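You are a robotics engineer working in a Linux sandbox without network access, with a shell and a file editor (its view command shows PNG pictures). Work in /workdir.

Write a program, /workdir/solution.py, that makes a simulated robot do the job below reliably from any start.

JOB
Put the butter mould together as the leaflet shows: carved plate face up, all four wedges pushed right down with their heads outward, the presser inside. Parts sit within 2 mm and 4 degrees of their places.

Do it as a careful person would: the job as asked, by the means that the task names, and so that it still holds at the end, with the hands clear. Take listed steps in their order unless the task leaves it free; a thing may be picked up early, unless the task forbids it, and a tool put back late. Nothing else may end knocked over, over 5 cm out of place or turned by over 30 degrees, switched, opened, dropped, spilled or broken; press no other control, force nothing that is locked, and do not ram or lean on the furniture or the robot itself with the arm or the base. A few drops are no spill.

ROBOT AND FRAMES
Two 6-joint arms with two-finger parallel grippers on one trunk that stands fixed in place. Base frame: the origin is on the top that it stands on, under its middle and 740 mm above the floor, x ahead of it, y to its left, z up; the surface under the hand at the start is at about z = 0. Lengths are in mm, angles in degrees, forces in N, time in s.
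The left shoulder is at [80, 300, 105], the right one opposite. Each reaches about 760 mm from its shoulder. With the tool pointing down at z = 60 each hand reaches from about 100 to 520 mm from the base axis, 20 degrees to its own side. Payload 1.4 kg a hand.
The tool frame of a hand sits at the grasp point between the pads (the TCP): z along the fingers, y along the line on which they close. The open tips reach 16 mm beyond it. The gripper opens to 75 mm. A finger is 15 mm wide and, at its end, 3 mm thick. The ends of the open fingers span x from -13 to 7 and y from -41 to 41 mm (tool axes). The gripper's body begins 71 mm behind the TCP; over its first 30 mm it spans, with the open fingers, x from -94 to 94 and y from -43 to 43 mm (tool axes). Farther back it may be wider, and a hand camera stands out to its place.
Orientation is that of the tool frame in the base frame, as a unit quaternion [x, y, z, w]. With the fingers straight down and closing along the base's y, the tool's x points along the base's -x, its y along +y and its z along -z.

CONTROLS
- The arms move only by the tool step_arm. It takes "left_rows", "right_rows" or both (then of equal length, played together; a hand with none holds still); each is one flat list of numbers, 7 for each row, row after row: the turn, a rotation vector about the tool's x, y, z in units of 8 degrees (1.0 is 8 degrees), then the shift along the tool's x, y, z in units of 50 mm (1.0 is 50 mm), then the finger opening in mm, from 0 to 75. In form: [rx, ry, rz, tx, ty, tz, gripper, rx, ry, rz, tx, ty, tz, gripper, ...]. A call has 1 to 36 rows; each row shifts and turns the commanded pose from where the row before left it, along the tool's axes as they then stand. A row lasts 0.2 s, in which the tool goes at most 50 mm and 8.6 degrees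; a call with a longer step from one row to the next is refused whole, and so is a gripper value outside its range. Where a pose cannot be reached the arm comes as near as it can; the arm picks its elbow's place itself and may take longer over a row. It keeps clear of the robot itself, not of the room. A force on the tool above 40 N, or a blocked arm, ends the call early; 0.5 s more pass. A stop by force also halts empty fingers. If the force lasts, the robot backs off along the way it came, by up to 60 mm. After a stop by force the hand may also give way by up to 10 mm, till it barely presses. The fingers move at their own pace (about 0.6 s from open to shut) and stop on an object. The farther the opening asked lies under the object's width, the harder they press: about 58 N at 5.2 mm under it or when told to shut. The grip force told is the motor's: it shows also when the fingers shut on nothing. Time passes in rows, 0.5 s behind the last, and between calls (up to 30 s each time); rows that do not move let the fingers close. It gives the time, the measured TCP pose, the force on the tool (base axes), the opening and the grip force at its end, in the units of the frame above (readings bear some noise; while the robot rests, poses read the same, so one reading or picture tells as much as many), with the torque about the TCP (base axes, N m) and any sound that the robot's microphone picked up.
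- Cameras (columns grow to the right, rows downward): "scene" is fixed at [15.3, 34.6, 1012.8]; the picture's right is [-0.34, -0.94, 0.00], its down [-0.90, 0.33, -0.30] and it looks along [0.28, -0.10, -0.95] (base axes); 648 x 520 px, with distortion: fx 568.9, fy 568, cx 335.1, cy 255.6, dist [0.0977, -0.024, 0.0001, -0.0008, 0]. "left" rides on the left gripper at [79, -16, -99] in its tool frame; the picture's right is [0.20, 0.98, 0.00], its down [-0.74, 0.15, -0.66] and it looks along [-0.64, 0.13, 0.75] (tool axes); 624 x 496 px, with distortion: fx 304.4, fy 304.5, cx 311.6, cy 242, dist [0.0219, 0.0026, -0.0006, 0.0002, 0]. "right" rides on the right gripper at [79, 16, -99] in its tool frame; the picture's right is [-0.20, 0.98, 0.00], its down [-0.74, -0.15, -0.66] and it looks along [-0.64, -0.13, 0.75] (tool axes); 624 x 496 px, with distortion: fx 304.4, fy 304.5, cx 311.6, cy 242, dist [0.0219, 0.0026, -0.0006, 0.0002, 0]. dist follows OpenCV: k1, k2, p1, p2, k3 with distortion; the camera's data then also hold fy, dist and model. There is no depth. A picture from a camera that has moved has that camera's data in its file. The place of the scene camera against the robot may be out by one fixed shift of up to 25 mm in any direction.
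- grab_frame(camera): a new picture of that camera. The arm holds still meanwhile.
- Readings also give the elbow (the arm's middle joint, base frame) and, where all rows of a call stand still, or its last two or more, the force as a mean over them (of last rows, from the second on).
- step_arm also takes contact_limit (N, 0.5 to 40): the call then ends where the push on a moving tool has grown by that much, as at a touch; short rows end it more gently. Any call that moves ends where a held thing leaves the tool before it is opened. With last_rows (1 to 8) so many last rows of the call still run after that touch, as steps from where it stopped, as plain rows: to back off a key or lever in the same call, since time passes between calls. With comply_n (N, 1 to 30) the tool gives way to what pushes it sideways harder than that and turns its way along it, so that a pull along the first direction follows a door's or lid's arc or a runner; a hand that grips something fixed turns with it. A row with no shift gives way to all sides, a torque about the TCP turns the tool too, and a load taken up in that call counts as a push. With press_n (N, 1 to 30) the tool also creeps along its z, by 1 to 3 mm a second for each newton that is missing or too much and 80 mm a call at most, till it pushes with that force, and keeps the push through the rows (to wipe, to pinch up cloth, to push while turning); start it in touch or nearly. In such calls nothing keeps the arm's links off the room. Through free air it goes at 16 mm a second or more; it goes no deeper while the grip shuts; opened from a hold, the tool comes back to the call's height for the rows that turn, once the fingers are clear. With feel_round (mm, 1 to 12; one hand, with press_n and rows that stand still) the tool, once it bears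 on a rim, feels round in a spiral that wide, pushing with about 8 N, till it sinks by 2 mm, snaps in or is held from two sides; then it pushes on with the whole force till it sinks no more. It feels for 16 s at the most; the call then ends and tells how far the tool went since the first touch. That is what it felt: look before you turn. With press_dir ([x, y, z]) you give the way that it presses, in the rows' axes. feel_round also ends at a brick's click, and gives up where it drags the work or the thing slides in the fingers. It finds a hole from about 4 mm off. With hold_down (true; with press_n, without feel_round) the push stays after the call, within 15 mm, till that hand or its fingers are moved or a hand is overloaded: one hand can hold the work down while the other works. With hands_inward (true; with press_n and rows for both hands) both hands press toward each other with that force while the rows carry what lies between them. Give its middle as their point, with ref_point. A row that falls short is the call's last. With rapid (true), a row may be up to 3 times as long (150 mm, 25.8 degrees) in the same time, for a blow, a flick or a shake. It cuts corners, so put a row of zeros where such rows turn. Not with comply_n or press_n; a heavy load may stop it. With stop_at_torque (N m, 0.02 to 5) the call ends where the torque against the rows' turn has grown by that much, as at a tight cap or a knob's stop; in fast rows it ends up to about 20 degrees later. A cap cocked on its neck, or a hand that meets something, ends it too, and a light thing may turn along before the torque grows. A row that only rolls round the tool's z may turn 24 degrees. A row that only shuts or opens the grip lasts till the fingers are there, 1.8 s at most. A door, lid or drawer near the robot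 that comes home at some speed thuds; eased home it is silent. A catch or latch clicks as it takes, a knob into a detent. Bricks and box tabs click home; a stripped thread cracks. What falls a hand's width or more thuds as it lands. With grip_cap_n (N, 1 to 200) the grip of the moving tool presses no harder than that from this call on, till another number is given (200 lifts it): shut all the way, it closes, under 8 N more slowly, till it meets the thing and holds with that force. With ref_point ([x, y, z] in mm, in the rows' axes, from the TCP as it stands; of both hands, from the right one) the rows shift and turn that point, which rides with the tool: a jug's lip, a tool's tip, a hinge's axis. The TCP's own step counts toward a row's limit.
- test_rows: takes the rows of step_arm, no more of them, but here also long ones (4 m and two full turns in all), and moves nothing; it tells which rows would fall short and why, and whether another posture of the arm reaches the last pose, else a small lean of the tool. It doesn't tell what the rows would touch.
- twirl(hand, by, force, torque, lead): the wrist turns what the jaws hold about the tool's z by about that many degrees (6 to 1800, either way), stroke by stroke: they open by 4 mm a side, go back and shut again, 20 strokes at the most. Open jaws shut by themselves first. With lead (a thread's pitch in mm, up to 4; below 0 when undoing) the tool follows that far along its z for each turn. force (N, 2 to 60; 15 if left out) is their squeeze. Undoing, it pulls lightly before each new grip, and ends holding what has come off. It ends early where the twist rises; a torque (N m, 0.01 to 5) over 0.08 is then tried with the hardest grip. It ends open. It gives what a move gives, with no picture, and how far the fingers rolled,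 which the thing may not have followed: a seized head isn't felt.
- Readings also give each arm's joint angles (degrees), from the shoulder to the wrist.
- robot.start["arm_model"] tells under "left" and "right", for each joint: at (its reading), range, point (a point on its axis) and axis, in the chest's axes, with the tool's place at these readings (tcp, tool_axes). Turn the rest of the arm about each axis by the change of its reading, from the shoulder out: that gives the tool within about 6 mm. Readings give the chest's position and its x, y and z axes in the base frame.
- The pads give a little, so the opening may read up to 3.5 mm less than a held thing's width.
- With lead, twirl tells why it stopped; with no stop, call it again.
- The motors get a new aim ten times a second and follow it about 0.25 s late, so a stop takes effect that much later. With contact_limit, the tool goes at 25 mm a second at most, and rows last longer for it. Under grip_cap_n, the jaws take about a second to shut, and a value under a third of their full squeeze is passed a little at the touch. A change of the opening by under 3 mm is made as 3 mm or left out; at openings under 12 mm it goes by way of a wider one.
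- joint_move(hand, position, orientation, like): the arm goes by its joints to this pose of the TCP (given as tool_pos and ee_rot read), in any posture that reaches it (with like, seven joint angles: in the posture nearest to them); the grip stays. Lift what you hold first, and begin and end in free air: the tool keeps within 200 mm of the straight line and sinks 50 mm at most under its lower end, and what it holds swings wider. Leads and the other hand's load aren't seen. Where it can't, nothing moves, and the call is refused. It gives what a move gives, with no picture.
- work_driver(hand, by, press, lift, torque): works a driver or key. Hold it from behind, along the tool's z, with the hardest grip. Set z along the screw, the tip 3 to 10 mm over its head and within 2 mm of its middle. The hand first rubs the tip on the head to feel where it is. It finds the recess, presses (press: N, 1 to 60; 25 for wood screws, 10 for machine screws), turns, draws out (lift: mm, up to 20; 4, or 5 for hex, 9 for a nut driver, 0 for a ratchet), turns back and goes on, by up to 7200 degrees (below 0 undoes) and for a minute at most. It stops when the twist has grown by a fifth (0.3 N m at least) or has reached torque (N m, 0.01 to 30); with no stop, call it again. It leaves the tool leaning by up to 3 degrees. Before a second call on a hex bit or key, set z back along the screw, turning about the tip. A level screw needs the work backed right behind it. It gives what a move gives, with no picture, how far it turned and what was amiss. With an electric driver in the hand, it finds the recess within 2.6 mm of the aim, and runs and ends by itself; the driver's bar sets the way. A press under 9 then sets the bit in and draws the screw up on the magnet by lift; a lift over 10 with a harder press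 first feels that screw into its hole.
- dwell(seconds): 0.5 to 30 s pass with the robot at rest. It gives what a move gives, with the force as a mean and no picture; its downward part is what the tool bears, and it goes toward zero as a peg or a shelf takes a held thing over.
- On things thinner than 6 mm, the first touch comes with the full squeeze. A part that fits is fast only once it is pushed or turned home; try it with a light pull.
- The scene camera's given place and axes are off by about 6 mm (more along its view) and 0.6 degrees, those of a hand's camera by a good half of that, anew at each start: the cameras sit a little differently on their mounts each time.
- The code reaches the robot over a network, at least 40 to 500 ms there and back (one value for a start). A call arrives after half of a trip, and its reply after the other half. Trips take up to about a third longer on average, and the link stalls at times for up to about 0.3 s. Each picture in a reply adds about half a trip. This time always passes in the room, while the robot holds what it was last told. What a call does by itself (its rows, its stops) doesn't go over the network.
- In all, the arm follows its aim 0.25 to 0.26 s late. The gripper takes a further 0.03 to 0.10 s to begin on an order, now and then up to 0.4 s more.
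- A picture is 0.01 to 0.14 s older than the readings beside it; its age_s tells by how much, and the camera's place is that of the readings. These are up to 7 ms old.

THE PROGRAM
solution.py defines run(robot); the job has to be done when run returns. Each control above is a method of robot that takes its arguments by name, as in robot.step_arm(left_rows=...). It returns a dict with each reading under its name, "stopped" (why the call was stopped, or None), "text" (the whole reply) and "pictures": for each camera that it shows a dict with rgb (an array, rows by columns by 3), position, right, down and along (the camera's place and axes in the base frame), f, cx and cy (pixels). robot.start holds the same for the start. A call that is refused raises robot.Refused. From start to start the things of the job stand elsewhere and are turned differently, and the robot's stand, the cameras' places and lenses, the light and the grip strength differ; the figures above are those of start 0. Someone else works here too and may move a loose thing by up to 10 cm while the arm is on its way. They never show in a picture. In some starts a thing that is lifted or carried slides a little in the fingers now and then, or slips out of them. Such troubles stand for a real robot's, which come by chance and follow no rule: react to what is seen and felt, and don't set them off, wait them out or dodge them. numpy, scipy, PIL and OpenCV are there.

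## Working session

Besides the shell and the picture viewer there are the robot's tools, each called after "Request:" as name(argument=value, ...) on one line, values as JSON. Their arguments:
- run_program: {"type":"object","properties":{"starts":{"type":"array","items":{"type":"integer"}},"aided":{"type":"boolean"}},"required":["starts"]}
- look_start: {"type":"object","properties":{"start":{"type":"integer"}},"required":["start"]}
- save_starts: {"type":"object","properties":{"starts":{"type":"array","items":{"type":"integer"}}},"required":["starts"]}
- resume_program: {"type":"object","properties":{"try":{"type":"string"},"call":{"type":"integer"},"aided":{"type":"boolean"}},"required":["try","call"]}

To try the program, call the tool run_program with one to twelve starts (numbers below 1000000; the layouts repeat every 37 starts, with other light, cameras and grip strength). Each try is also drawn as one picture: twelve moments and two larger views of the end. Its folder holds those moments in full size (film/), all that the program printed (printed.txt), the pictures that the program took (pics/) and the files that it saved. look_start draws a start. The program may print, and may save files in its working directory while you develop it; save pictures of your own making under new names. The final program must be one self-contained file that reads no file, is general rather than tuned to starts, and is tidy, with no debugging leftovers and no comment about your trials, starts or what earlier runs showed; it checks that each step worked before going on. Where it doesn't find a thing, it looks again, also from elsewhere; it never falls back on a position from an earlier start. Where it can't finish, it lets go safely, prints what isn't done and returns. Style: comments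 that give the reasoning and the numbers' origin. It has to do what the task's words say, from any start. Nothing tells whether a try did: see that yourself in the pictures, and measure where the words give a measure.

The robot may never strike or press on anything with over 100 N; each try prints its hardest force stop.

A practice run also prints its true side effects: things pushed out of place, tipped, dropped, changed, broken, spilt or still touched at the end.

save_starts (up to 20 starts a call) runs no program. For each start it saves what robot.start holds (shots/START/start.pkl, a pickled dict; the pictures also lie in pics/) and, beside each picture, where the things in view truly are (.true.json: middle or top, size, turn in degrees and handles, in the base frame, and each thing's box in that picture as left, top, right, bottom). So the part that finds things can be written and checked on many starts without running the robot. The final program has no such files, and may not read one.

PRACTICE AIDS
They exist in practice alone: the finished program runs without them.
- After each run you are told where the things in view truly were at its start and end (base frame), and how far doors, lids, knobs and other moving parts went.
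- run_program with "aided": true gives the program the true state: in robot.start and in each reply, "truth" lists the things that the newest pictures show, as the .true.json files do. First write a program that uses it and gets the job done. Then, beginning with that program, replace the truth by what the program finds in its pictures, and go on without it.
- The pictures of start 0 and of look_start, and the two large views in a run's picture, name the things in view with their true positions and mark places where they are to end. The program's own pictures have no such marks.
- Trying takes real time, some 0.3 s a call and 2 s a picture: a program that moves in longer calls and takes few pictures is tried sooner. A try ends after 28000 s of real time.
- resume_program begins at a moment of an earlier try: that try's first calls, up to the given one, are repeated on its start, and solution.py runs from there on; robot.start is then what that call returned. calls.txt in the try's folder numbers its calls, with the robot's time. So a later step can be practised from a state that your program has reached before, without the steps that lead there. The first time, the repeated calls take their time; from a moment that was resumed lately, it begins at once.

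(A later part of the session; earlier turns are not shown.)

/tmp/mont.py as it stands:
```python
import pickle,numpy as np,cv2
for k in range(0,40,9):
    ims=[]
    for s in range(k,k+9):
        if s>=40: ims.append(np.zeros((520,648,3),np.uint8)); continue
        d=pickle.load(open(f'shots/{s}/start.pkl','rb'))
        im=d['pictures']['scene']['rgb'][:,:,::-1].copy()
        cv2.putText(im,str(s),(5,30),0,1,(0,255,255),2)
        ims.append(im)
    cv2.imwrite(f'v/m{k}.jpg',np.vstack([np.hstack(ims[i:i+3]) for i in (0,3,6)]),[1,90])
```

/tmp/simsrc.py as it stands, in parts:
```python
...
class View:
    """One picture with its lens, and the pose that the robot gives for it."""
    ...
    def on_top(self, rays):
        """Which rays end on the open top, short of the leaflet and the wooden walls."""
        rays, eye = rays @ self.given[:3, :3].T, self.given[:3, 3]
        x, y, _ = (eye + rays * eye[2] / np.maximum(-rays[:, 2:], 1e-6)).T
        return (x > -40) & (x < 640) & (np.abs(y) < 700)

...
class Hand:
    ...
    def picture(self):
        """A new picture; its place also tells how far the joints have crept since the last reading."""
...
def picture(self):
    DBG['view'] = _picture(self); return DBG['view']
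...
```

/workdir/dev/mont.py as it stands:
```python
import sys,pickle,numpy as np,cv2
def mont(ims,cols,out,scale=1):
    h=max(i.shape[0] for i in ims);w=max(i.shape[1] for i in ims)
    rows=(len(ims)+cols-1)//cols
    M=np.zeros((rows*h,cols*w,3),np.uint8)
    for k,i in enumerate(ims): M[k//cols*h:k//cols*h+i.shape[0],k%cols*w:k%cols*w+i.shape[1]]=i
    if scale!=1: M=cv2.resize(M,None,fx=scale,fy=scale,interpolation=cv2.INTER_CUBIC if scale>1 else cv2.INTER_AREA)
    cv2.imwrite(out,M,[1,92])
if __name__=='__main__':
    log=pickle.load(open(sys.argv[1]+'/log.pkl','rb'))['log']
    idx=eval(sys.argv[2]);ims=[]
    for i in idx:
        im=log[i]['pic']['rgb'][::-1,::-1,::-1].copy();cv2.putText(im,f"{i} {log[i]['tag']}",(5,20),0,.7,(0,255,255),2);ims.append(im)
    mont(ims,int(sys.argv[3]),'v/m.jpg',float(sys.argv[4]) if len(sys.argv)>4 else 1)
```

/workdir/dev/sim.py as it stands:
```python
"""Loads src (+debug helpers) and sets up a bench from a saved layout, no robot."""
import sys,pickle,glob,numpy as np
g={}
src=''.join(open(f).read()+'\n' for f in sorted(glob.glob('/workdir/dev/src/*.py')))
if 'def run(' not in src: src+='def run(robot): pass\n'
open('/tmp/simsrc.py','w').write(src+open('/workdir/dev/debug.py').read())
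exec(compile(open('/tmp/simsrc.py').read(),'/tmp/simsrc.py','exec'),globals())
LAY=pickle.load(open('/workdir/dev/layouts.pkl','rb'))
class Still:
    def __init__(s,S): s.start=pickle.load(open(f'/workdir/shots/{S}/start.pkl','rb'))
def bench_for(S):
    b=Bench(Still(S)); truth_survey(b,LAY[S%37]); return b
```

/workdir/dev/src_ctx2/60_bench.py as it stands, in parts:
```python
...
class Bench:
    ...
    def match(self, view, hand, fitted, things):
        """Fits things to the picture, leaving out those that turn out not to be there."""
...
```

Request:
run_program(starts=[2,3,5,6,8,11,12,13], aided=true)

```text
start 2: the program crashed; ended at 315 s after 86 calls; force stops 0; side effects: none; picture: runs/013_start2/film.png
truly, at the start (base frame, mm): mould board middle [294.0, 173.0, 12.0], turned 78.0 degrees; carved plate middle [320.0, -100.0, 6.0], turned -93.0 degrees; mould side middle [171.0, 472.0, 43.0], turned -99.0 degrees; arched mould end middle [274.0, 456.0, 46.0], turned -9.0 degrees; wedge middle [433.0, -57.0, 43.0], turned -82.0 degrees; wedge middle [438.0, -95.0, 43.0], turned -82.0 degrees; mould side middle [223.0, 464.0, 43.0], turned -99.0 degrees; arched mould end middle [325.0, 448.0, 46.0], turned -9.0 degrees; wedge middle [443.0, -132.0, 43.0], turned -82.0 degrees; wedge middle [448.0, -170.0, 43.0], turned -82.0 degrees; butter presser middle [255.0, -327.0, 42.0], turned -121.0 degrees; drying rack middle [248.0, 460.0, 10.0], turned -9.0 degrees; wedge block middle [440.0, -110.0, 15.0], turned -82.0 degrees
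truly, at the end (base frame, mm): mould board middle [294.0, 173.0, 12.0], turned 78.0 degrees; carved plate middle [320.0, -100.0, 6.0], turned -93.0 degrees; mould side middle [171.0, 472.0, 43.0], turned -99.0 degrees; arched mould end middle [274.0, 456.0, 46.0], turned -9.0 degrees; wedge middle [433.0, -57.0, 43.0], turned -82.0 degrees; wedge middle [438.0, -95.0, 43.0], turned -82.0 degrees; mould side middle [223.0, 464.0, 43.0], turned -99.0 degrees; arched mould end middle [325.0, 448.0, 46.0], turned -9.0 degrees; wedge middle [443.0, -132.0, 43.0], turned -82.0 degrees; wedge middle [448.0, -170.0, 43.0], turned -82.0 degrees; butter presser middle [255.0, -327.0, 42.0], turned -121.0 degrees; drying rack middle [248.0, 460.0, 10.0], turned -9.0 degrees; wedge block middle [440.0, -110.0, 15.0], turned -82.0 degrees
CRASH Traceback (most recent call last):
  File "solution.py", line 12
Traceback (most recent call last):
  File "solution.py", line 1280, in run
    try: _run(Spy(robot))
         ~~~~^^^^^^^^^^^^
  File "solution.py", line 1190, in run
    bench=Bench(robot); bench.search()
                        ~~~~~~~~~~~~^^
  File "solution.py", line 1123, in search
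    self.identify(lead, 200 + 1.3 * root.solid.radius, slant)
    ~~~~~~~~~~~~~^^^^^^^^^^^^^^^^^^^^^^^^^^^^^^^^^^^^^^^^^^^^
  File "solution.py", line 1241, in identify
    t0 = time.process_time(); _identify(self, *a); record(self, DBG['hand'], 'IDENT', t0)
                              ~~~~~~~~~^^^^^^^^^^
  File "solution.py", line 1095, in identify
    hand = self.view_point(point, distance, slant)
  File "solution.py", line 1076, in view_point
    raise Setback("no place to look from")
<run_path>.Setback: no place to look from

start 3: the program ran to its end; ended at 150 s after 38 calls; force stops 0; side effects: none; picture: runs/013_start3/film.png
truly, at the start (base frame, mm): mould board middle [302.0, 185.0, 12.0], turned 29.0 degrees; carved plate middle [238.0, -60.0, 6.0], turned 55.0 degrees; mould side middle [204.0, 462.0, 43.0], turned -79.0 degrees; arched mould end middle [306.0, 482.0, 46.0], turned 11.0 degrees; wedge middle [554.0, -71.0, 43.0], turned -108.0 degrees; wedge middle [542.0, -107.0, 43.0], turned -108.0 degrees; mould side middle [255.0, 472.0, 43.0], turned -79.0 degrees; arched mould end middle [357.0, 492.0, 46.0], turned 11.0 degrees; wedge middle [530.0, -143.0, 43.0], turned -108.0 degrees; wedge middle [519.0, -179.0, 43.0], turned -108.0 degrees; butter presser middle [393.0, -288.0, 42.0], turned 93.0 degrees; drying rack middle [280.0, 477.0, 10.0], turned 11.0 degrees; wedge block middle [537.0, -122.0, 15.0], turned -108.0 degrees
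truly, at the end (base frame, mm): mould board middle [302.0, 185.0, 12.0], turned 29.0 degrees; carved plate middle [238.0, -60.0, 6.0], turned 55.0 degrees; mould side middle [204.0, 462.0, 43.0], turned -79.0 degrees; arched mould end middle [306.0, 482.0, 46.0], turned 11.0 degrees; wedge middle [554.0, -71.0, 43.0], turned -108.0 degrees; wedge middle [542.0, -107.0, 43.0], turned -108.0 degrees; mould side middle [255.0, 472.0, 43.0], turned -79.0 degrees; arched mould end middle [357.0, 492.0, 46.0], turned 11.0 degrees; wedge middle [530.0, -143.0, 43.0], turned -108.0 degrees; wedge middle [519.0, -179.0, 43.0], turned -108.0 degrees; butter presser middle [393.0, -288.0, 42.0], turned 93.0 degrees; drying rack middle [280.0, 477.0, 10.0], turned 11.0 degrees; butter mould leaflet middle [600.0, 244.0, 133.0], turned -87.0 degrees
FOUND board (298,181,-152) plate (240,-62,-126) presser (394,-289,-88)

start 5: the program ran to its end; ended at 119 s after 30 calls; force stops 0; side effects: none; picture: runs/013_start5/film.png
truly, at the start (base frame, mm): mould board middle [247.0, 363.0, 12.0], turned -98.0 degrees; carved plate middle [389.0, 123.0, 6.0], turned -123.0 degrees; mould side middle [163.0, 680.0, 43.0], turned -101.0 degrees; arched mould end middle [265.0, 660.0, 46.0], turned -11.0 degrees; wedge middle [502.0, 149.0, 43.0], turned -65.0 degrees; wedge middle [518.0, 115.0, 43.0], turned -65.0 degrees; mould side middle [214.0, 670.0, 43.0], turned -101.0 degrees; arched mould end middle [316.0, 651.0, 46.0], turned -11.0 degrees; wedge middle [534.0, 80.0, 43.0], turned -65.0 degrees; wedge middle [550.0, 45.0, 43.0], turned -65.0 degrees; butter presser middle [327.0, -60.0, 42.0], turned 31.0 degrees; butter mould leaflet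 middle [610.0, 429.0, 133.0], turned -83.0 degrees; wedge block middle [525.0, 100.0, 15.0], turned -65.0 degrees; drying rack middle [240.0, 665.0, 10.0], turned -11.0 degrees
truly, at the end (base frame, mm): mould board middle [247.0, 363.0, 12.0], turned -98.0 degrees; carved plate middle [389.0, 123.0, 6.0], turned -123.0 degrees; mould side middle [163.0, 680.0, 43.0], turned -101.0 degrees; arched mould end middle [265.0, 660.0, 46.0], turned -11.0 degrees; wedge middle [502.0, 149.0, 43.0], turned -65.0 degrees; wedge middle [518.0, 115.0, 43.0], turned -65.0 degrees; mould side middle [214.0, 670.0, 43.0], turned -101.0 degrees; arched mould end middle [316.0, 651.0, 46.0], turned -11.0 degrees; wedge middle [534.0, 80.0, 43.0], turned -65.0 degrees; wedge middle [550.0, 45.0, 43.0], turned -65.0 degrees; butter presser middle [327.0, -60.0, 42.0], turned 31.0 degrees; drying rack middle [240.0, 665.0, 10.0], turned -11.0 degrees; wedge block middle [525.0, 100.0, 15.0], turned -65.0 degrees; butter mould leaflet middle [610.0, 429.0, 133.0], turned -83.0 degrees
FOUND board (238,373,-102) plate (642,419,69) presser (416,104,-129) b

start 6: the program crashed; ended at 156 s after 42 calls; force stops 0; side effects: none; picture: runs/013_start6/film.png
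truly, at the start (base frame, mm): mould board middle [462.0, -60.0, 12.0], turned 88.0 degrees; carved plate middle [224.0, -198.0, 6.0], turned -85.0 degrees; mould side middle [362.0, 243.0, 43.0], turned -108.0 degrees; arched mould end middle [461.0, 211.0, 46.0], turned -18.0 degrees; wedge middle [490.0, -297.0, 43.0], turned -126.0 degrees; wedge middle [468.0, -328.0, 43.0], turned -126.0 degrees; mould side middle [412.0, 227.0, 43.0], turned -108.0 degrees; arched mould end middle [510.0, 195.0, 46.0], turned -18.0 degrees; wedge middle [446.0, -359.0, 43.0], turned -126.0 degrees; wedge middle [424.0, -389.0, 43.0], turned -126.0 degrees; butter presser middle [194.0, -342.0, 42.0], turned -172.0 degrees; drying rack middle [436.0, 219.0, 10.0], turned -18.0 degrees; wedge block middle [459.0, -340.0, 15.0], turned -126.0 degrees; butter mould leaflet middle [679.0, 0.0, 133.0], turned -92.0 degrees
truly, at the end (base frame, mm): mould board middle [462.0, -60.0, 12.0], turned 88.0 degrees; carved plate middle [224.0, -198.0, 6.0], turned -85.0 degrees; mould side middle [362.0, 243.0, 43.0], turned -108.0 degrees; arched mould end middle [461.0, 211.0, 46.0], turned -18.0 degrees; wedge middle [490.0, -297.0, 43.0], turned -126.0 degrees; wedge middle [468.0, -328.0, 43.0], turned -126.0 degrees; mould side middle [412.0, 227.0, 43.0], turned -108.0 degrees; arched mould end middle [510.0, 195.0, 46.0], turned -18.0 degrees; wedge middle [446.0, -359.0, 43.0], turned -126.0 degrees; wedge middle [424.0, -389.0, 43.0], turned -126.0 degrees; butter presser middle [194.0, -342.0, 42.0], turned -172.0 degrees; wedge block middle [459.0, -340.0, 15.0], turned -126.0 degrees; butter mould leaflet middle [679.0, 0.0, 133.0], turned -92.0 degrees; drying rack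 middle [436.0, 219.0, 10.0], turned -18.0 degrees
CRASH Traceback (most recent call last):
  File "solution.py", line 12
Traceback (most recent call last):
  File "solution.py", line 1280, in run
    try: _run(Spy(robot))
         ~~~~^^^^^^^^^^^^
  File "solution.py", line 1190, in run
    bench=Bench(robot); bench.search()
                        ~~~~~~~~~~~~^^
  File "solution.py", line 1123, in search
    self.identify(lead, 200 + 1.3 * root.solid.radius, slant)
    ~~~~~~~~~~~~~^^^^^^^^^^^^^^^^^^^^^^^^^^^^^^^^^^^^^^^^^^^^
  File "solution.py", line 1241, in identify
    t0 = time.process_time(); _identify(self, *a); record(self, DBG['hand'], 'IDENT', t0)
                              ~~~~~~~~~^^^^^^^^^^
  File "solution.py", line 1095, in identify
    hand = self.view_point(point, distance, slant)
  File "solution.py", line 1076, in view_point
    raise Setback("no place to look from")
<run_path>.Setback: no place to look from

start 8: the program crashed; ended at 151 s after 41 calls; force stops 0; side effects: none; picture: runs/013_start8/film.png
truly, at the start (base frame, mm): mould board middle [415.0, 50.0, 12.0], turned -114.0 degrees; carved plate middle [215.0, -141.0, 6.0], turned -65.0 degrees; mould side middle [369.0, 402.0, 43.0], turned -121.0 degrees; arched mould end middle [458.0, 349.0, 46.0], turned -31.0 degrees; wedge middle [413.0, -172.0, 43.0], turned -71.0 degrees; wedge middle [425.0, -208.0, 43.0], turned -71.0 degrees; mould side middle [413.0, 376.0, 43.0], turned -121.0 degrees; arched mould end middle [503.0, 323.0, 46.0], turned -31.0 degrees; wedge middle [437.0, -244.0, 43.0], turned -71.0 degrees; wedge middle [449.0, -280.0, 43.0], turned -71.0 degrees; butter presser middle [325.0, -423.0, 42.0], turned -121.0 degrees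; wedge block middle [430.0, -223.0, 15.0], turned -71.0 degrees; drying rack middle [436.0, 363.0, 10.0], turned -31.0 degrees; butter mould leaflet middle [668.0, -14.0, 133.0], turned -88.0 degrees
truly, at the end (base frame, mm): mould board middle [415.0, 50.0, 12.0], turned -114.0 degrees; carved plate middle [215.0, -141.0, 6.0], turned -65.0 degrees; mould side middle [369.0, 402.0, 43.0], turned -121.0 degrees; arched mould end middle [458.0, 349.0, 46.0], turned -31.0 degrees; wedge middle [413.0, -172.0, 43.0], turned -71.0 degrees; wedge middle [425.0, -208.0, 43.0], turned -71.0 degrees; mould side middle [413.0, 376.0, 43.0], turned -121.0 degrees; arched mould end middle [503.0, 323.0, 46.0], turned -31.0 degrees; wedge middle [437.0, -244.0, 43.0], turned -71.0 degrees; wedge middle [449.0, -280.0, 43.0], turned -71.0 degrees; butter presser middle [325.0, -423.0, 42.0], turned -121.0 degrees; drying rack middle [436.0, 363.0, 10.0], turned -31.0 degrees; butter mould leaflet middle [668.0, -14.0, 133.0], turned -88.0 degrees; wedge block middle [430.0, -223.0, 15.0], turned -71.0 degrees
CRASH Traceback (most recent call last):
  File "solution.py", line 12
Traceback (most recent call last):
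  File "solution.py", line 1280, in run
    try: _run(Spy(robot))
         ~~~~^^^^^^^^^^^^
  File "solution.py", line 1190, in run
    bench=Bench(robot); bench.search()
                        ~~~~~~~~~~~~^^
  File "solution.py", line 1123, in search
    self.identify(lead, 200 + 1.3 * root.solid.radius, slant)
    ~~~~~~~~~~~~~^^^^^^^^^^^^^^^^^^^^^^^^^^^^^^^^^^^^^^^^^^^^
  File "solution.py", line 1241, in identify
    t0 = time.process_time(); _identify(self, *a); record(self, DBG['hand'], 'IDENT', t0)
                              ~~~~~~~~~^^^^^^^^^^
  File "solution.py", line 1095, in identify
    hand = self.view_point(point, distance, slant)
  File "solution.py", line 1076, in view_point
    raise Setback("no place to look from")
<run_path>.Setback: no place to look from

start 11: the program ran to its end; ended at 203 s after 52 calls; force stops 0; side effects: none; picture: runs/013_start11/film.png
truly, at the start (base frame, mm): mould board middle [282.0, 167.0, 12.0], turned -4.0 degrees; carved plate middle [225.0, -64.0, 6.0], turned -124.0 degrees; mould side middle [221.0, 381.0, 43.0], turned -80.0 degrees; arched mould end middle [323.0, 400.0, 46.0], turned 10.0 degrees; wedge middle [419.0, -101.0, 43.0], turned -88.0 degrees; wedge middle [420.0, -138.0, 43.0], turned -88.0 degrees; mould side middle [272.0, 391.0, 43.0], turned -80.0 degrees; arched mould end middle [374.0, 409.0, 46.0], turned 10.0 degrees; wedge middle [422.0, -176.0, 43.0], turned -88.0 degrees; wedge middle [424.0, -214.0, 43.0], turned -88.0 degrees; butter presser middle [252.0, -345.0, 42.0], turned -177.0 degrees; drying rack middle [297.0, 395.0, 10.0], turned 10.0 degrees; wedge block middle [421.0, -154.0, 15.0], turned -88.0 degrees; butter mould leaflet middle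 [584.0, 26.0, 133.0], turned -91.0 degrees
truly, at the end (base frame, mm): mould board middle [282.0, 167.0, 12.0], turned -4.0 degrees; carved plate middle [225.0, -64.0, 6.0], turned -124.0 degrees; mould side middle [221.0, 381.0, 43.0], turned -80.0 degrees; arched mould end middle [323.0, 400.0, 46.0], turned 10.0 degrees; wedge middle [419.0, -101.0, 43.0], turned -88.0 degrees; wedge middle [420.0, -138.0, 43.0], turned -88.0 degrees; mould side middle [272.0, 391.0, 43.0], turned -80.0 degrees; arched mould end middle [374.0, 409.0, 46.0], turned 10.0 degrees; wedge middle [422.0, -176.0, 43.0], turned -88.0 degrees; wedge middle [424.0, -214.0, 43.0], turned -88.0 degrees; butter presser middle [252.0, -345.0, 42.0], turned -177.0 degrees; wedge block middle [421.0, -154.0, 15.0], turned -88.0 degrees; drying rack middle [297.0, 395.0, 10.0], turned 10.0 degrees; butter mould leaflet middle [584.0, 26.0, 133.0], turned -91.0 degrees
FOUND board (271,169,176) plate (239,-344,-177) presser (214,-63,-124)

start 12: the program ran to its end; ended at 315 s after 86 calls; force stops 0; side effects: none; picture: runs/013_start12/film.png
truly, at the start (base frame, mm): mould board middle [369.0, 207.0, 12.0], turned 158.0 degrees; carved plate middle [335.0, -5.0, 6.0], turned -100.0 degrees; mould side middle [220.0, 579.0, 43.0], turned -120.0 degrees; arched mould end middle [310.0, 528.0, 46.0], turned -30.0 degrees; wedge middle [492.0, 30.0, 43.0], turned -88.0 degrees; wedge middle [494.0, -8.0, 43.0], turned -88.0 degrees; mould side middle [265.0, 553.0, 43.0], turned -120.0 degrees; arched mould end middle [355.0, 502.0, 46.0], turned -30.0 degrees; wedge middle [496.0, -46.0, 43.0], turned -88.0 degrees; wedge middle [497.0, -84.0, 43.0],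 turned -88.0 degrees; butter presser middle [326.0, -168.0, 42.0], turned -3.0 degrees; butter mould leaflet middle [678.0, 257.0, 133.0], turned -91.0 degrees; drying rack middle [287.0, 540.0, 10.0], turned -30.0 degrees; wedge block middle [495.0, -23.0, 15.0], turned -88.0 degrees
truly, at the end (base frame, mm): mould board middle [369.0, 207.0, 12.0], turned 158.0 degrees; carved plate middle [335.0, -5.0, 6.0], turned -100.0 degrees; mould side middle [220.0, 579.0, 43.0], turned -120.0 degrees; arched mould end middle [310.0, 528.0, 46.0], turned -30.0 degrees; wedge middle [492.0, 30.0, 43.0], turned -88.0 degrees; wedge middle [494.0, -8.0, 43.0], turned -88.0 degrees; mould side middle [265.0, 553.0, 43.0], turned -120.0 degrees; arched mould end middle [355.0, 502.0, 46.0], turned -30.0 degrees; wedge middle [496.0, -46.0, 43.0], turned -88.0 degrees; wedge middle [497.0, -84.0, 43.0], turned -88.0 degrees; butter presser middle [326.0, -168.0, 42.0], turned -3.0 degrees; drying rack middle [287.0, 540.0, 10.0], turned -30.0 degrees
FOUND board (384,200,156) plate (345,-11,79) presser (331,-175,-5) blo

start 13: the program ran to its end; ended at 172 s after 44 calls; force stops 0; side effects: none; picture: runs/013_start13/film.png
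truly, at the start (base frame, mm): mould board middle [296.0, 118.0, 12.0], turned -11.0 degrees; carved plate middle [352.0, -127.0, 6.0], turned -73.0 degrees; mould side middle [157.0, 458.0, 43.0], turned -108.0 degrees; arched mould end middle [256.0, 427.0, 46.0], turned -18.0 degrees; wedge middle [499.0, -45.0, 43.0], turned -66.0 degrees; wedge middle [515.0, -80.0, 43.0], turned -66.0 degrees; mould side middle [206.0, 442.0, 43.0], turned -108.0 degrees; arched mould end middle [306.0, 411.0, 46.0], turned -18.0 degrees; wedge middle [531.0, -115.0, 43.0], turned -66.0 degrees; wedge middle [547.0, -149.0, 43.0], turned -66.0 degrees; butter presser middle [352.0, -357.0, 42.0], turned -175.0 degrees; drying rack middle [231.0, 435.0, 10.0], turned -18.0 degrees; wedge block middle [522.0, -94.0, 15.0], turned -66.0 degrees
truly, at the end (base frame, mm): mould board middle [296.0, 118.0, 12.0], turned -11.0 degrees; carved plate middle [352.0, -127.0, 6.0], turned -73.0 degrees; mould side middle [157.0, 458.0, 43.0], turned -108.0 degrees; wedge middle [499.0, -45.0, 43.0], turned -66.0 degrees; wedge middle [515.0, -80.0, 43.0], turned -66.0 degrees; mould side middle [206.0, 442.0, 43.0], turned -108.0 degrees; arched mould end middle [306.0, 411.0, 46.0], turned -18.0 degrees; wedge middle [531.0, -115.0, 43.0], turned -66.0 degrees; wedge middle [547.0, -149.0, 43.0], turned -66.0 degrees; butter presser middle [352.0, -357.0, 42.0], turned -175.0 degrees; drying rack middle [231.0, 435.0, 10.0], turned -18.0 degrees; wedge block middle [522.0, -94.0, 15.0], turned -66.0 degrees
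FOUND board (295,121,-10) plate (362,-354,6) presser (355,-123,108) bl
```

```bash
cd /workdir; grep -E "IDENT|places|FORGET" runs/013_start13/debug.txt | cut -c1-210 | head -22; echo; grep -E "IDENT|FORGET" runs/013_start5/debug.txt | cut -c1-200; python3 - <<'E'
import re,cv2,sys
sys.path.insert(0,'dev'); from mont import mont
ims=[]
for s in (13,5):
    for l in open(f'runs/013_start{s}/debug.txt'):
        m=re.match(r'\s+IDENT (\d+)',l)
        if m:
            im=cv2.imread(f'runs/013_start{s}/look%03d.jpg'%int(m[1])); cv2.putText(im,f'{s}:{m[1]}',(8,40),0,1.4,(0,255,255),3); ims.append(im)
mont(ims[:16],4,'v/m.jpg',.5)
E
```

```text
   places (2.9s) pla 1.60 (630,450,52) pla 1.60 (630,450,-127) pre 1.57 (625,435,-112) pre 1.57 (625,435,67) pre 1.57 (245,160,172) blo 1.57 (635,455,-127) blo 1.57 (635,455,52) blo 1.56 (260,165,-7)
   places (2.9s) pla 1.56 (835,625,-82) pla 1.56 (835,625,97) pre 1.55 (835,625,-82) pre 1.55 (835,625,97) blo 1.53 (830,640,-82) blo 1.53 (830,640,97) pre 1.51 (610,410,59) pla 1.50 (610,410,52)
  IDENT 2 l call 5 (3.2s) REJ pre 226/0.35 | REJ pla 166/0.19 | REJ wed 44/0.30 wed 49/0.45 wed 53/0.23 wed 56/0.39 blo 152/0.23
   places (2.8s) boa 1.74 (300,125,-7) boa 1.74 (300,125,172) pre 1.68 (210,135,90) pre 1.68 (210,135,-90) rac 1.64 (265,130,-7) pre 1.60 (225,105,-22) pla 1.59 (195,135,-97) pla 1.59 (195,135,82)
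  IDENT 4 l call 7 (4.3s) REJ pre 173/0.37 | REJ sid 192/0.23 sid 205/0.18 end 136/0.04 end 143/0.19 rac 454/0.12 | REJ pre 191/0.36 | REJ pla 152/0.42 | REJ pla 152/0.42 | REJ wed 54/0.15 wed 49/0.20 wed 56/0.
   places (2.2s) pre 1.67 (360,-340,0) pre 1.67 (360,-340,180) pre 1.58 (345,-330,127) pla 1.54 (370,-345,0) pla 1.54 (370,-345,180) blo 1.53 (370,-340,0) blo 1.53 (330,-330,157) blo 1.52 (385,-340,180)
   places (2.3s) pre 1.77 (355,-345,0) pre 1.77 (355,-345,180) pla 1.76 (350,-345,0) pla 1.76 (350,-345,180) blo 1.73 (345,-340,-7) blo 1.73 (345,-340,172) pre 1.46 (385,-355,127) pla 1.45 (405,-345,0)
  IDENT 7 r call 12 (2.9s) REJ pre 133/0.78 | REJ pre 134/0.79 | pla 123/0.84 | REJ pla 123/0.84 | REJ wed 32/0.09 wed 31/0.00 wed 23/0.35 wed 24/0.12 blo 114/0.50 | REJ wed 23/0.00 wed 20/0.30 wed 25/0.00 wed 
   places (1.8s) blo 1.99 (515,-100,-67) blo 1.99 (515,-100,112) pre 1.95 (515,-90,112) pre 1.95 (515,-90,-67) pre 1.77 (545,-145,-59) blo 1.72 (550,-155,-52) rac 1.46 (510,-95,-67) rac 1.45 (525,-85,142)
   places (1.9s) pre 1.90 (535,-125,112) pre 1.90 (535,-125,-67) pre 1.86 (350,-135,105) blo 1.80 (530,-125,112) blo 1.79 (530,-125,-67) blo 1.71 (355,-145,105) rac 1.59 (700,70,-7) rac 1.58 (695,60,180)
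  IDENT 10 r call 18 (2.3s) REJ pre 221/0.48 | REJ pre 219/0.47 | REJ wed 66/0.61 wed 53/0.64 wed 46/0.78 wed 48/0.60 blo 144/0.82 | wed 43/0.93 wed 45/0.87 wed 52/0.94 wed 63/0.86 blo 136/1.00
   places (1.3s) rac 1.83 (225,435,165) rac 1.75 (225,435,-14) pre 1.73 (290,410,-105) pre 1.73 (290,410,75) rac 1.67 (225,425,112) pre 1.59 (165,460,45)
   places (1.4s) pre 1.74 (290,410,90) pre 1.74 (290,410,-90) rac 1.67 (255,430,0) rac 1.58 (255,440,180) pre 1.55 (285,405,37) rac 1.53 (230,445,105)
  IDENT 13 l call 23 (2.4s) REJ pre 217/0.24 | REJ pre 221/0.20 | REJ sid 237/0.30 sid 203/0.24 end 187/0.25 end 129/0.09 rac 420/0.21 | REJ sid 218/0.02 sid 265/0.18 end 86/0.38 end 130/0.32 rac 487/0.22 | REJ
   places (1.4s) pre 1.69 (290,410,82) pre 1.69 (290,410,-97) pre 1.56 (275,410,29)
  IDENT 15 l call 25 (1.6s) REJ pre 160/0.36 | REJ pre 162/0.35 | REJ pre 145/0.30
   places (1.5s) pre 1.56 (165,455,-97) pre 1.56 (165,455,82) rac 1.45 (220,430,-14) pre 1.43 (190,465,29) rac 1.40 (175,445,165) rac 1.38 (205,450,97)
  IDENT 17 l call 27 (2.6s) REJ pre 166/0.54 | REJ pre 168/0.54 | sid 252/0.90 sid 308/0.94 end 109/0.94 rac 369/0.79 | REJ pre 158/0.21 | REJ sid 161/0.06 sid 307/0.93 end 139/0.79 end 124/0.00 rac 467/0.61 | 
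   places (1.0s) 
   places (1.3s) pre 1.90 (740,190,45) pre 1.90 (740,190,-135) pre 1.85 (780,350,59)
   places (0.8s) pre 1.80 (760,330,59) pre 1.80 (760,330,-120) pre 1.75 (730,175,22)
  IDENT 21 l call 36 (1.0s) REJ pre 127/0.37

  IDENT 2 l call 5 (4.1s) REJ wed 60/0.30 wed 61/0.13 wed 57/0.19 wed 46/0.17 blo 157/0.34 | REJ pre 208/0.45 | REJ pre 208/0.47 | REJ pre 241/0.35 | REJ pla 165/0.55 | pla 168/0.60 | REJ wed 49/0.33 
  IDENT 4 l call 7 (2.6s) 
  IDENT 6 l call 9 (2.9s) REJ boa 478/0.46 | REJ boa 486/0.47 | REJ sid 130/0.18 sid 179/0.00 end 156/0.23 end 168/0.08 rac 417/0.14 | REJ sid 260/0.07 sid 196/0.00 end 79/0.37 end 144/0.35 rac 434/0.
  IDENT 9 r call 14 (3.4s) REJ wed 56/0.41 wed 52/0.17 wed 49/0.04 wed 64/0.27 blo 150/0.49 | REJ wed 51/0.33 wed 51/0.35 wed 57/0.18 wed 52/0.19 blo 141/0.46 | REJ pre 187/0.37 | REJ pre 182/0.39
  IDENT 12 l call 19 (3.2s) REJ wed 54/0.69 wed 49/0.45 wed 43/0.56 wed 34/0.65 blo 156/0.84 | wed 41/0.73 wed 48/0.58 wed 53/0.74 wed 52/0.77 blo 156/0.83 | REJ pre 178/0.46 | REJ sid 259/0.11 sid 16
  IDENT 14 l call 22 (2.5s) REJ pre 156/0.59 | pre 155/0.61
  IDENT 17 l call 27 (3.3s) sid 260/0.77 sid 254/0.92 end 118/0.97 end 85/0.89 rac 353/0.83 | REJ sid 177/0.12 sid 250/0.26 end 149/0.32 end 157/0.14 rac 364/0.24 | REJ sid 191/0.16 sid 249/0.19 end 1
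  IDENT 19 r call 30 (2.0s) boa 489/0.82 | REJ boa 482/0.82 | REJ boa 423/0.38
```

View /workdir/v/m.jpg

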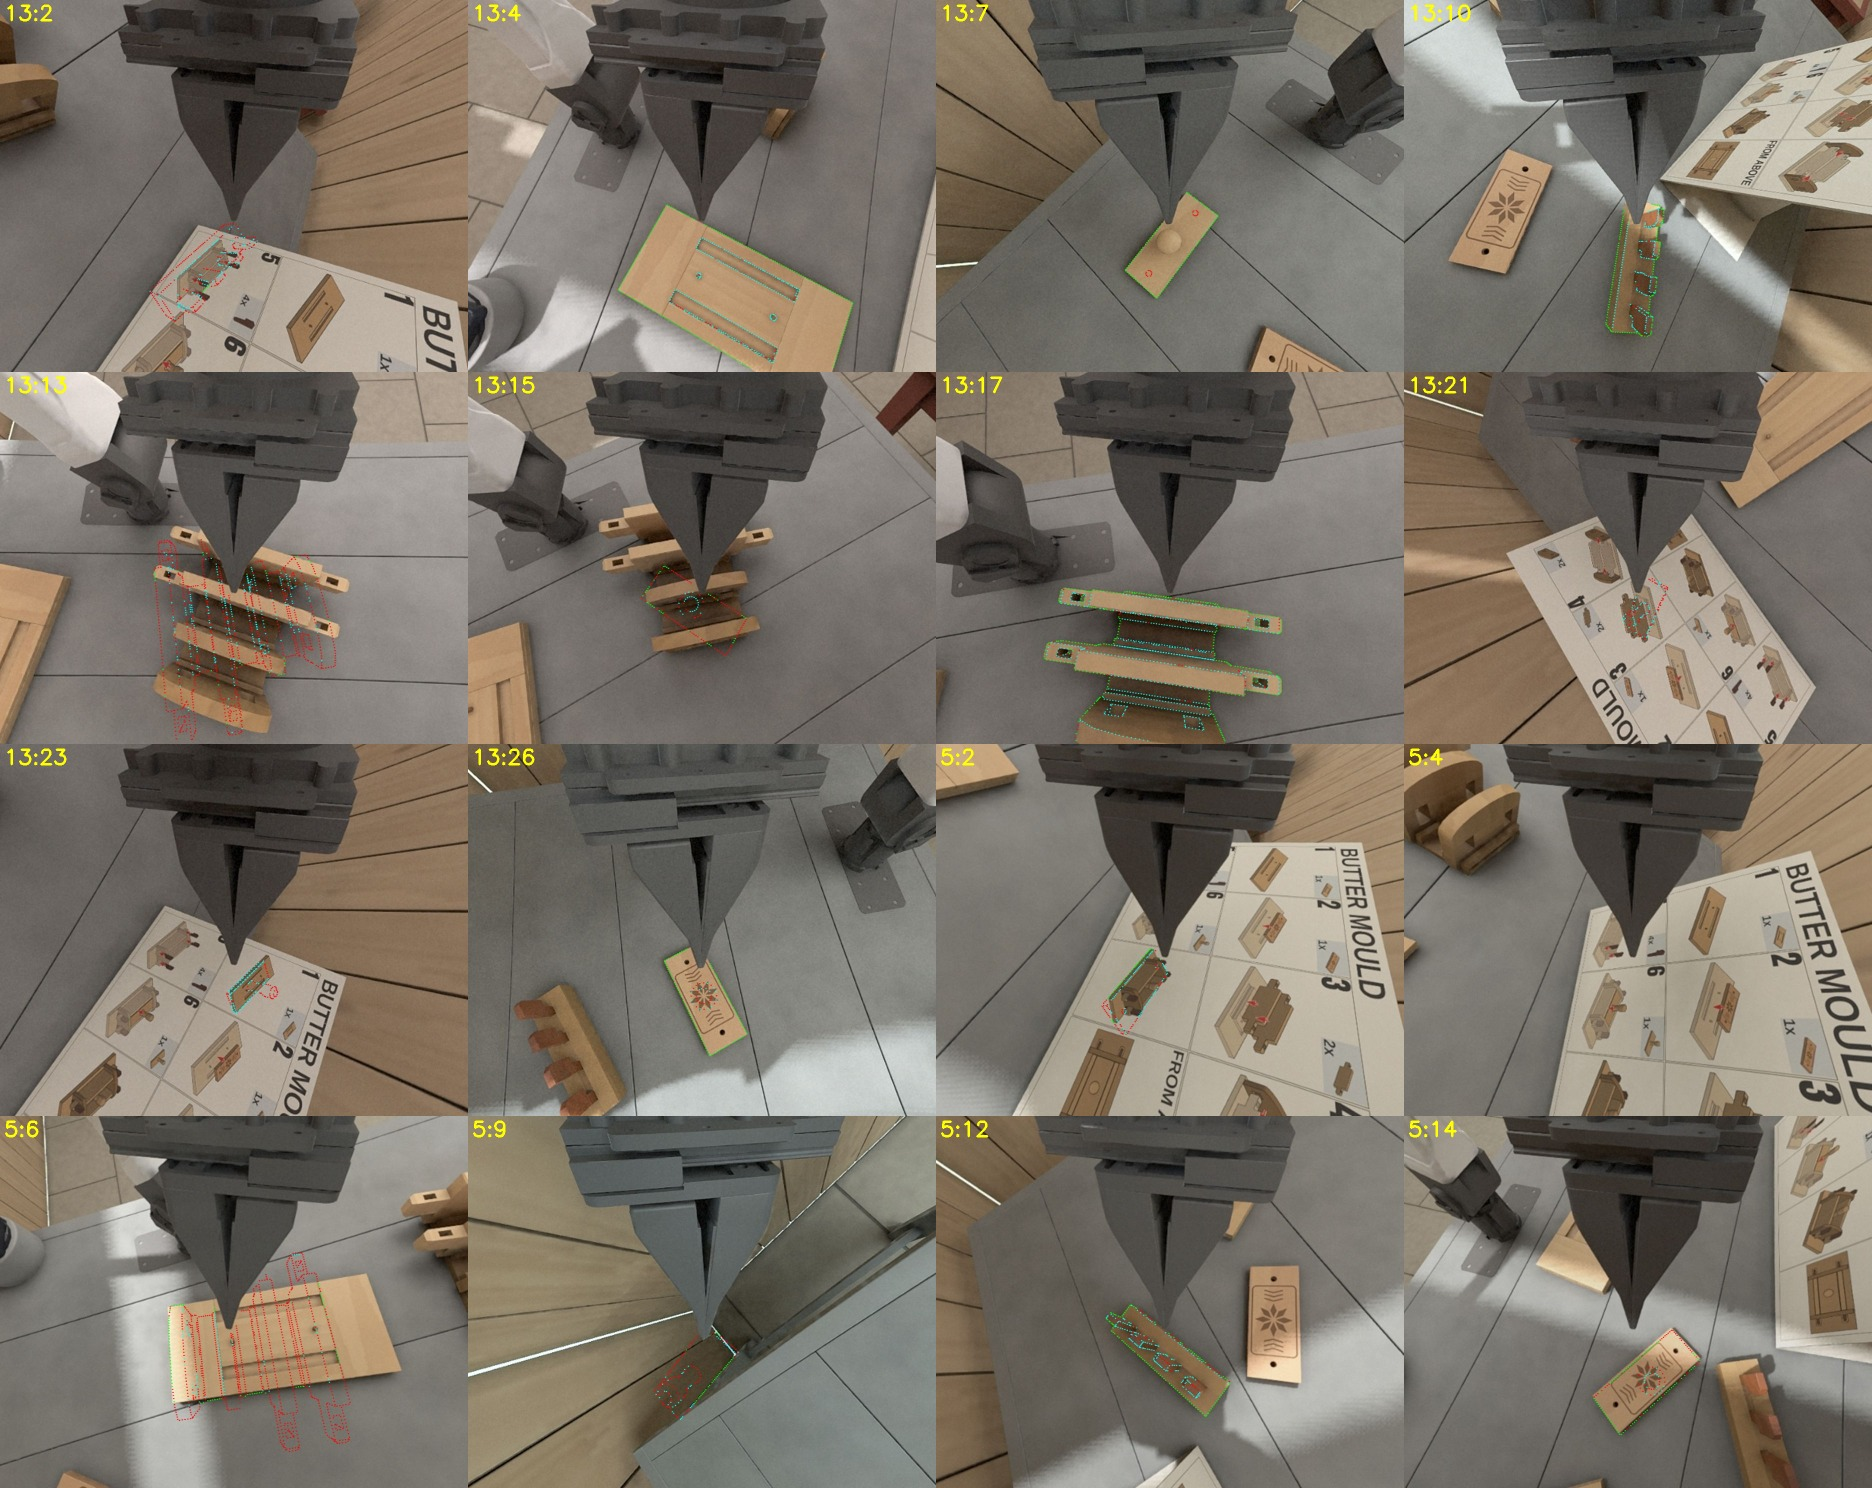

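```bash
cd /workdir; cat >> dev/sim.py <<'E'
import builtins, os
print=builtins.print
def load_run(d):
    """[(log entry, View)] of a run, one for each picture."""
    log=pickle.load(open(d+'/log.pkl','rb')); files=[f for f in sorted(glob.glob(d+'/pics/*.png')) if not os.path.basename(f).startswith('000')]
    out=[];calls=[]
    for L in log:
        key=(L['side'],tuple(L['pic']['position']))
        if not calls or calls[-1]!=(key,L['call']): calls.append((key,L['call']))
        L['file']=files[len(calls)-1] if len(calls)<=len(files) else None
    return log
def view_of(L): return View(dict(L['pic'],rgb=cv2.imread(L['file'])[:,:,::-1]))
E
cat > /tmp/f.py <<'E'
import sys; sys.path.insert(0,'/workdir/dev')
from sim import *
from mont import mont
ims=[]
for s,ns in ((13,(2,10)),(5,(2,6)),(2,(0,4)),(11,(0,5)),(8,(0,4)),(12,(2,6))):
    log=load_run(f'runs/013_start{s}')
    for n in ns:
        v=view_of(log[n]); 
        rays=v.rays(np.dstack(np.meshgrid(np.arange(2,v.width,4),np.arange(2,v.height//2,4))).reshape(-1,2))
        base=np.percentile(v.warmth[2:v.height//2:4,2::4].ravel()[v.on_top(rays)],30)
        w=np.clip((v.warmth-base+.05)/.3,0,1); im=cv2.applyColorMap((w*255).astype(np.uint8),cv2.COLORMAP_TURBO)[::-1,::-1].copy()
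        cv2.putText(im,'%d:%d base %.2f'%(s,n,base),(8,30),0,1,(255,255,255),2); ims.append(im)
bar=cv2.applyColorMap(np.tile(np.linspace(0,255,600).astype(np.uint8),(20,1)),cv2.COLORMAP_TURBO); ims[0][-20:,:600]=bar
mont(ims,4,'v/m.jpg',.6)
E
python3 /tmp/f.py
```

```text
(no output)
```

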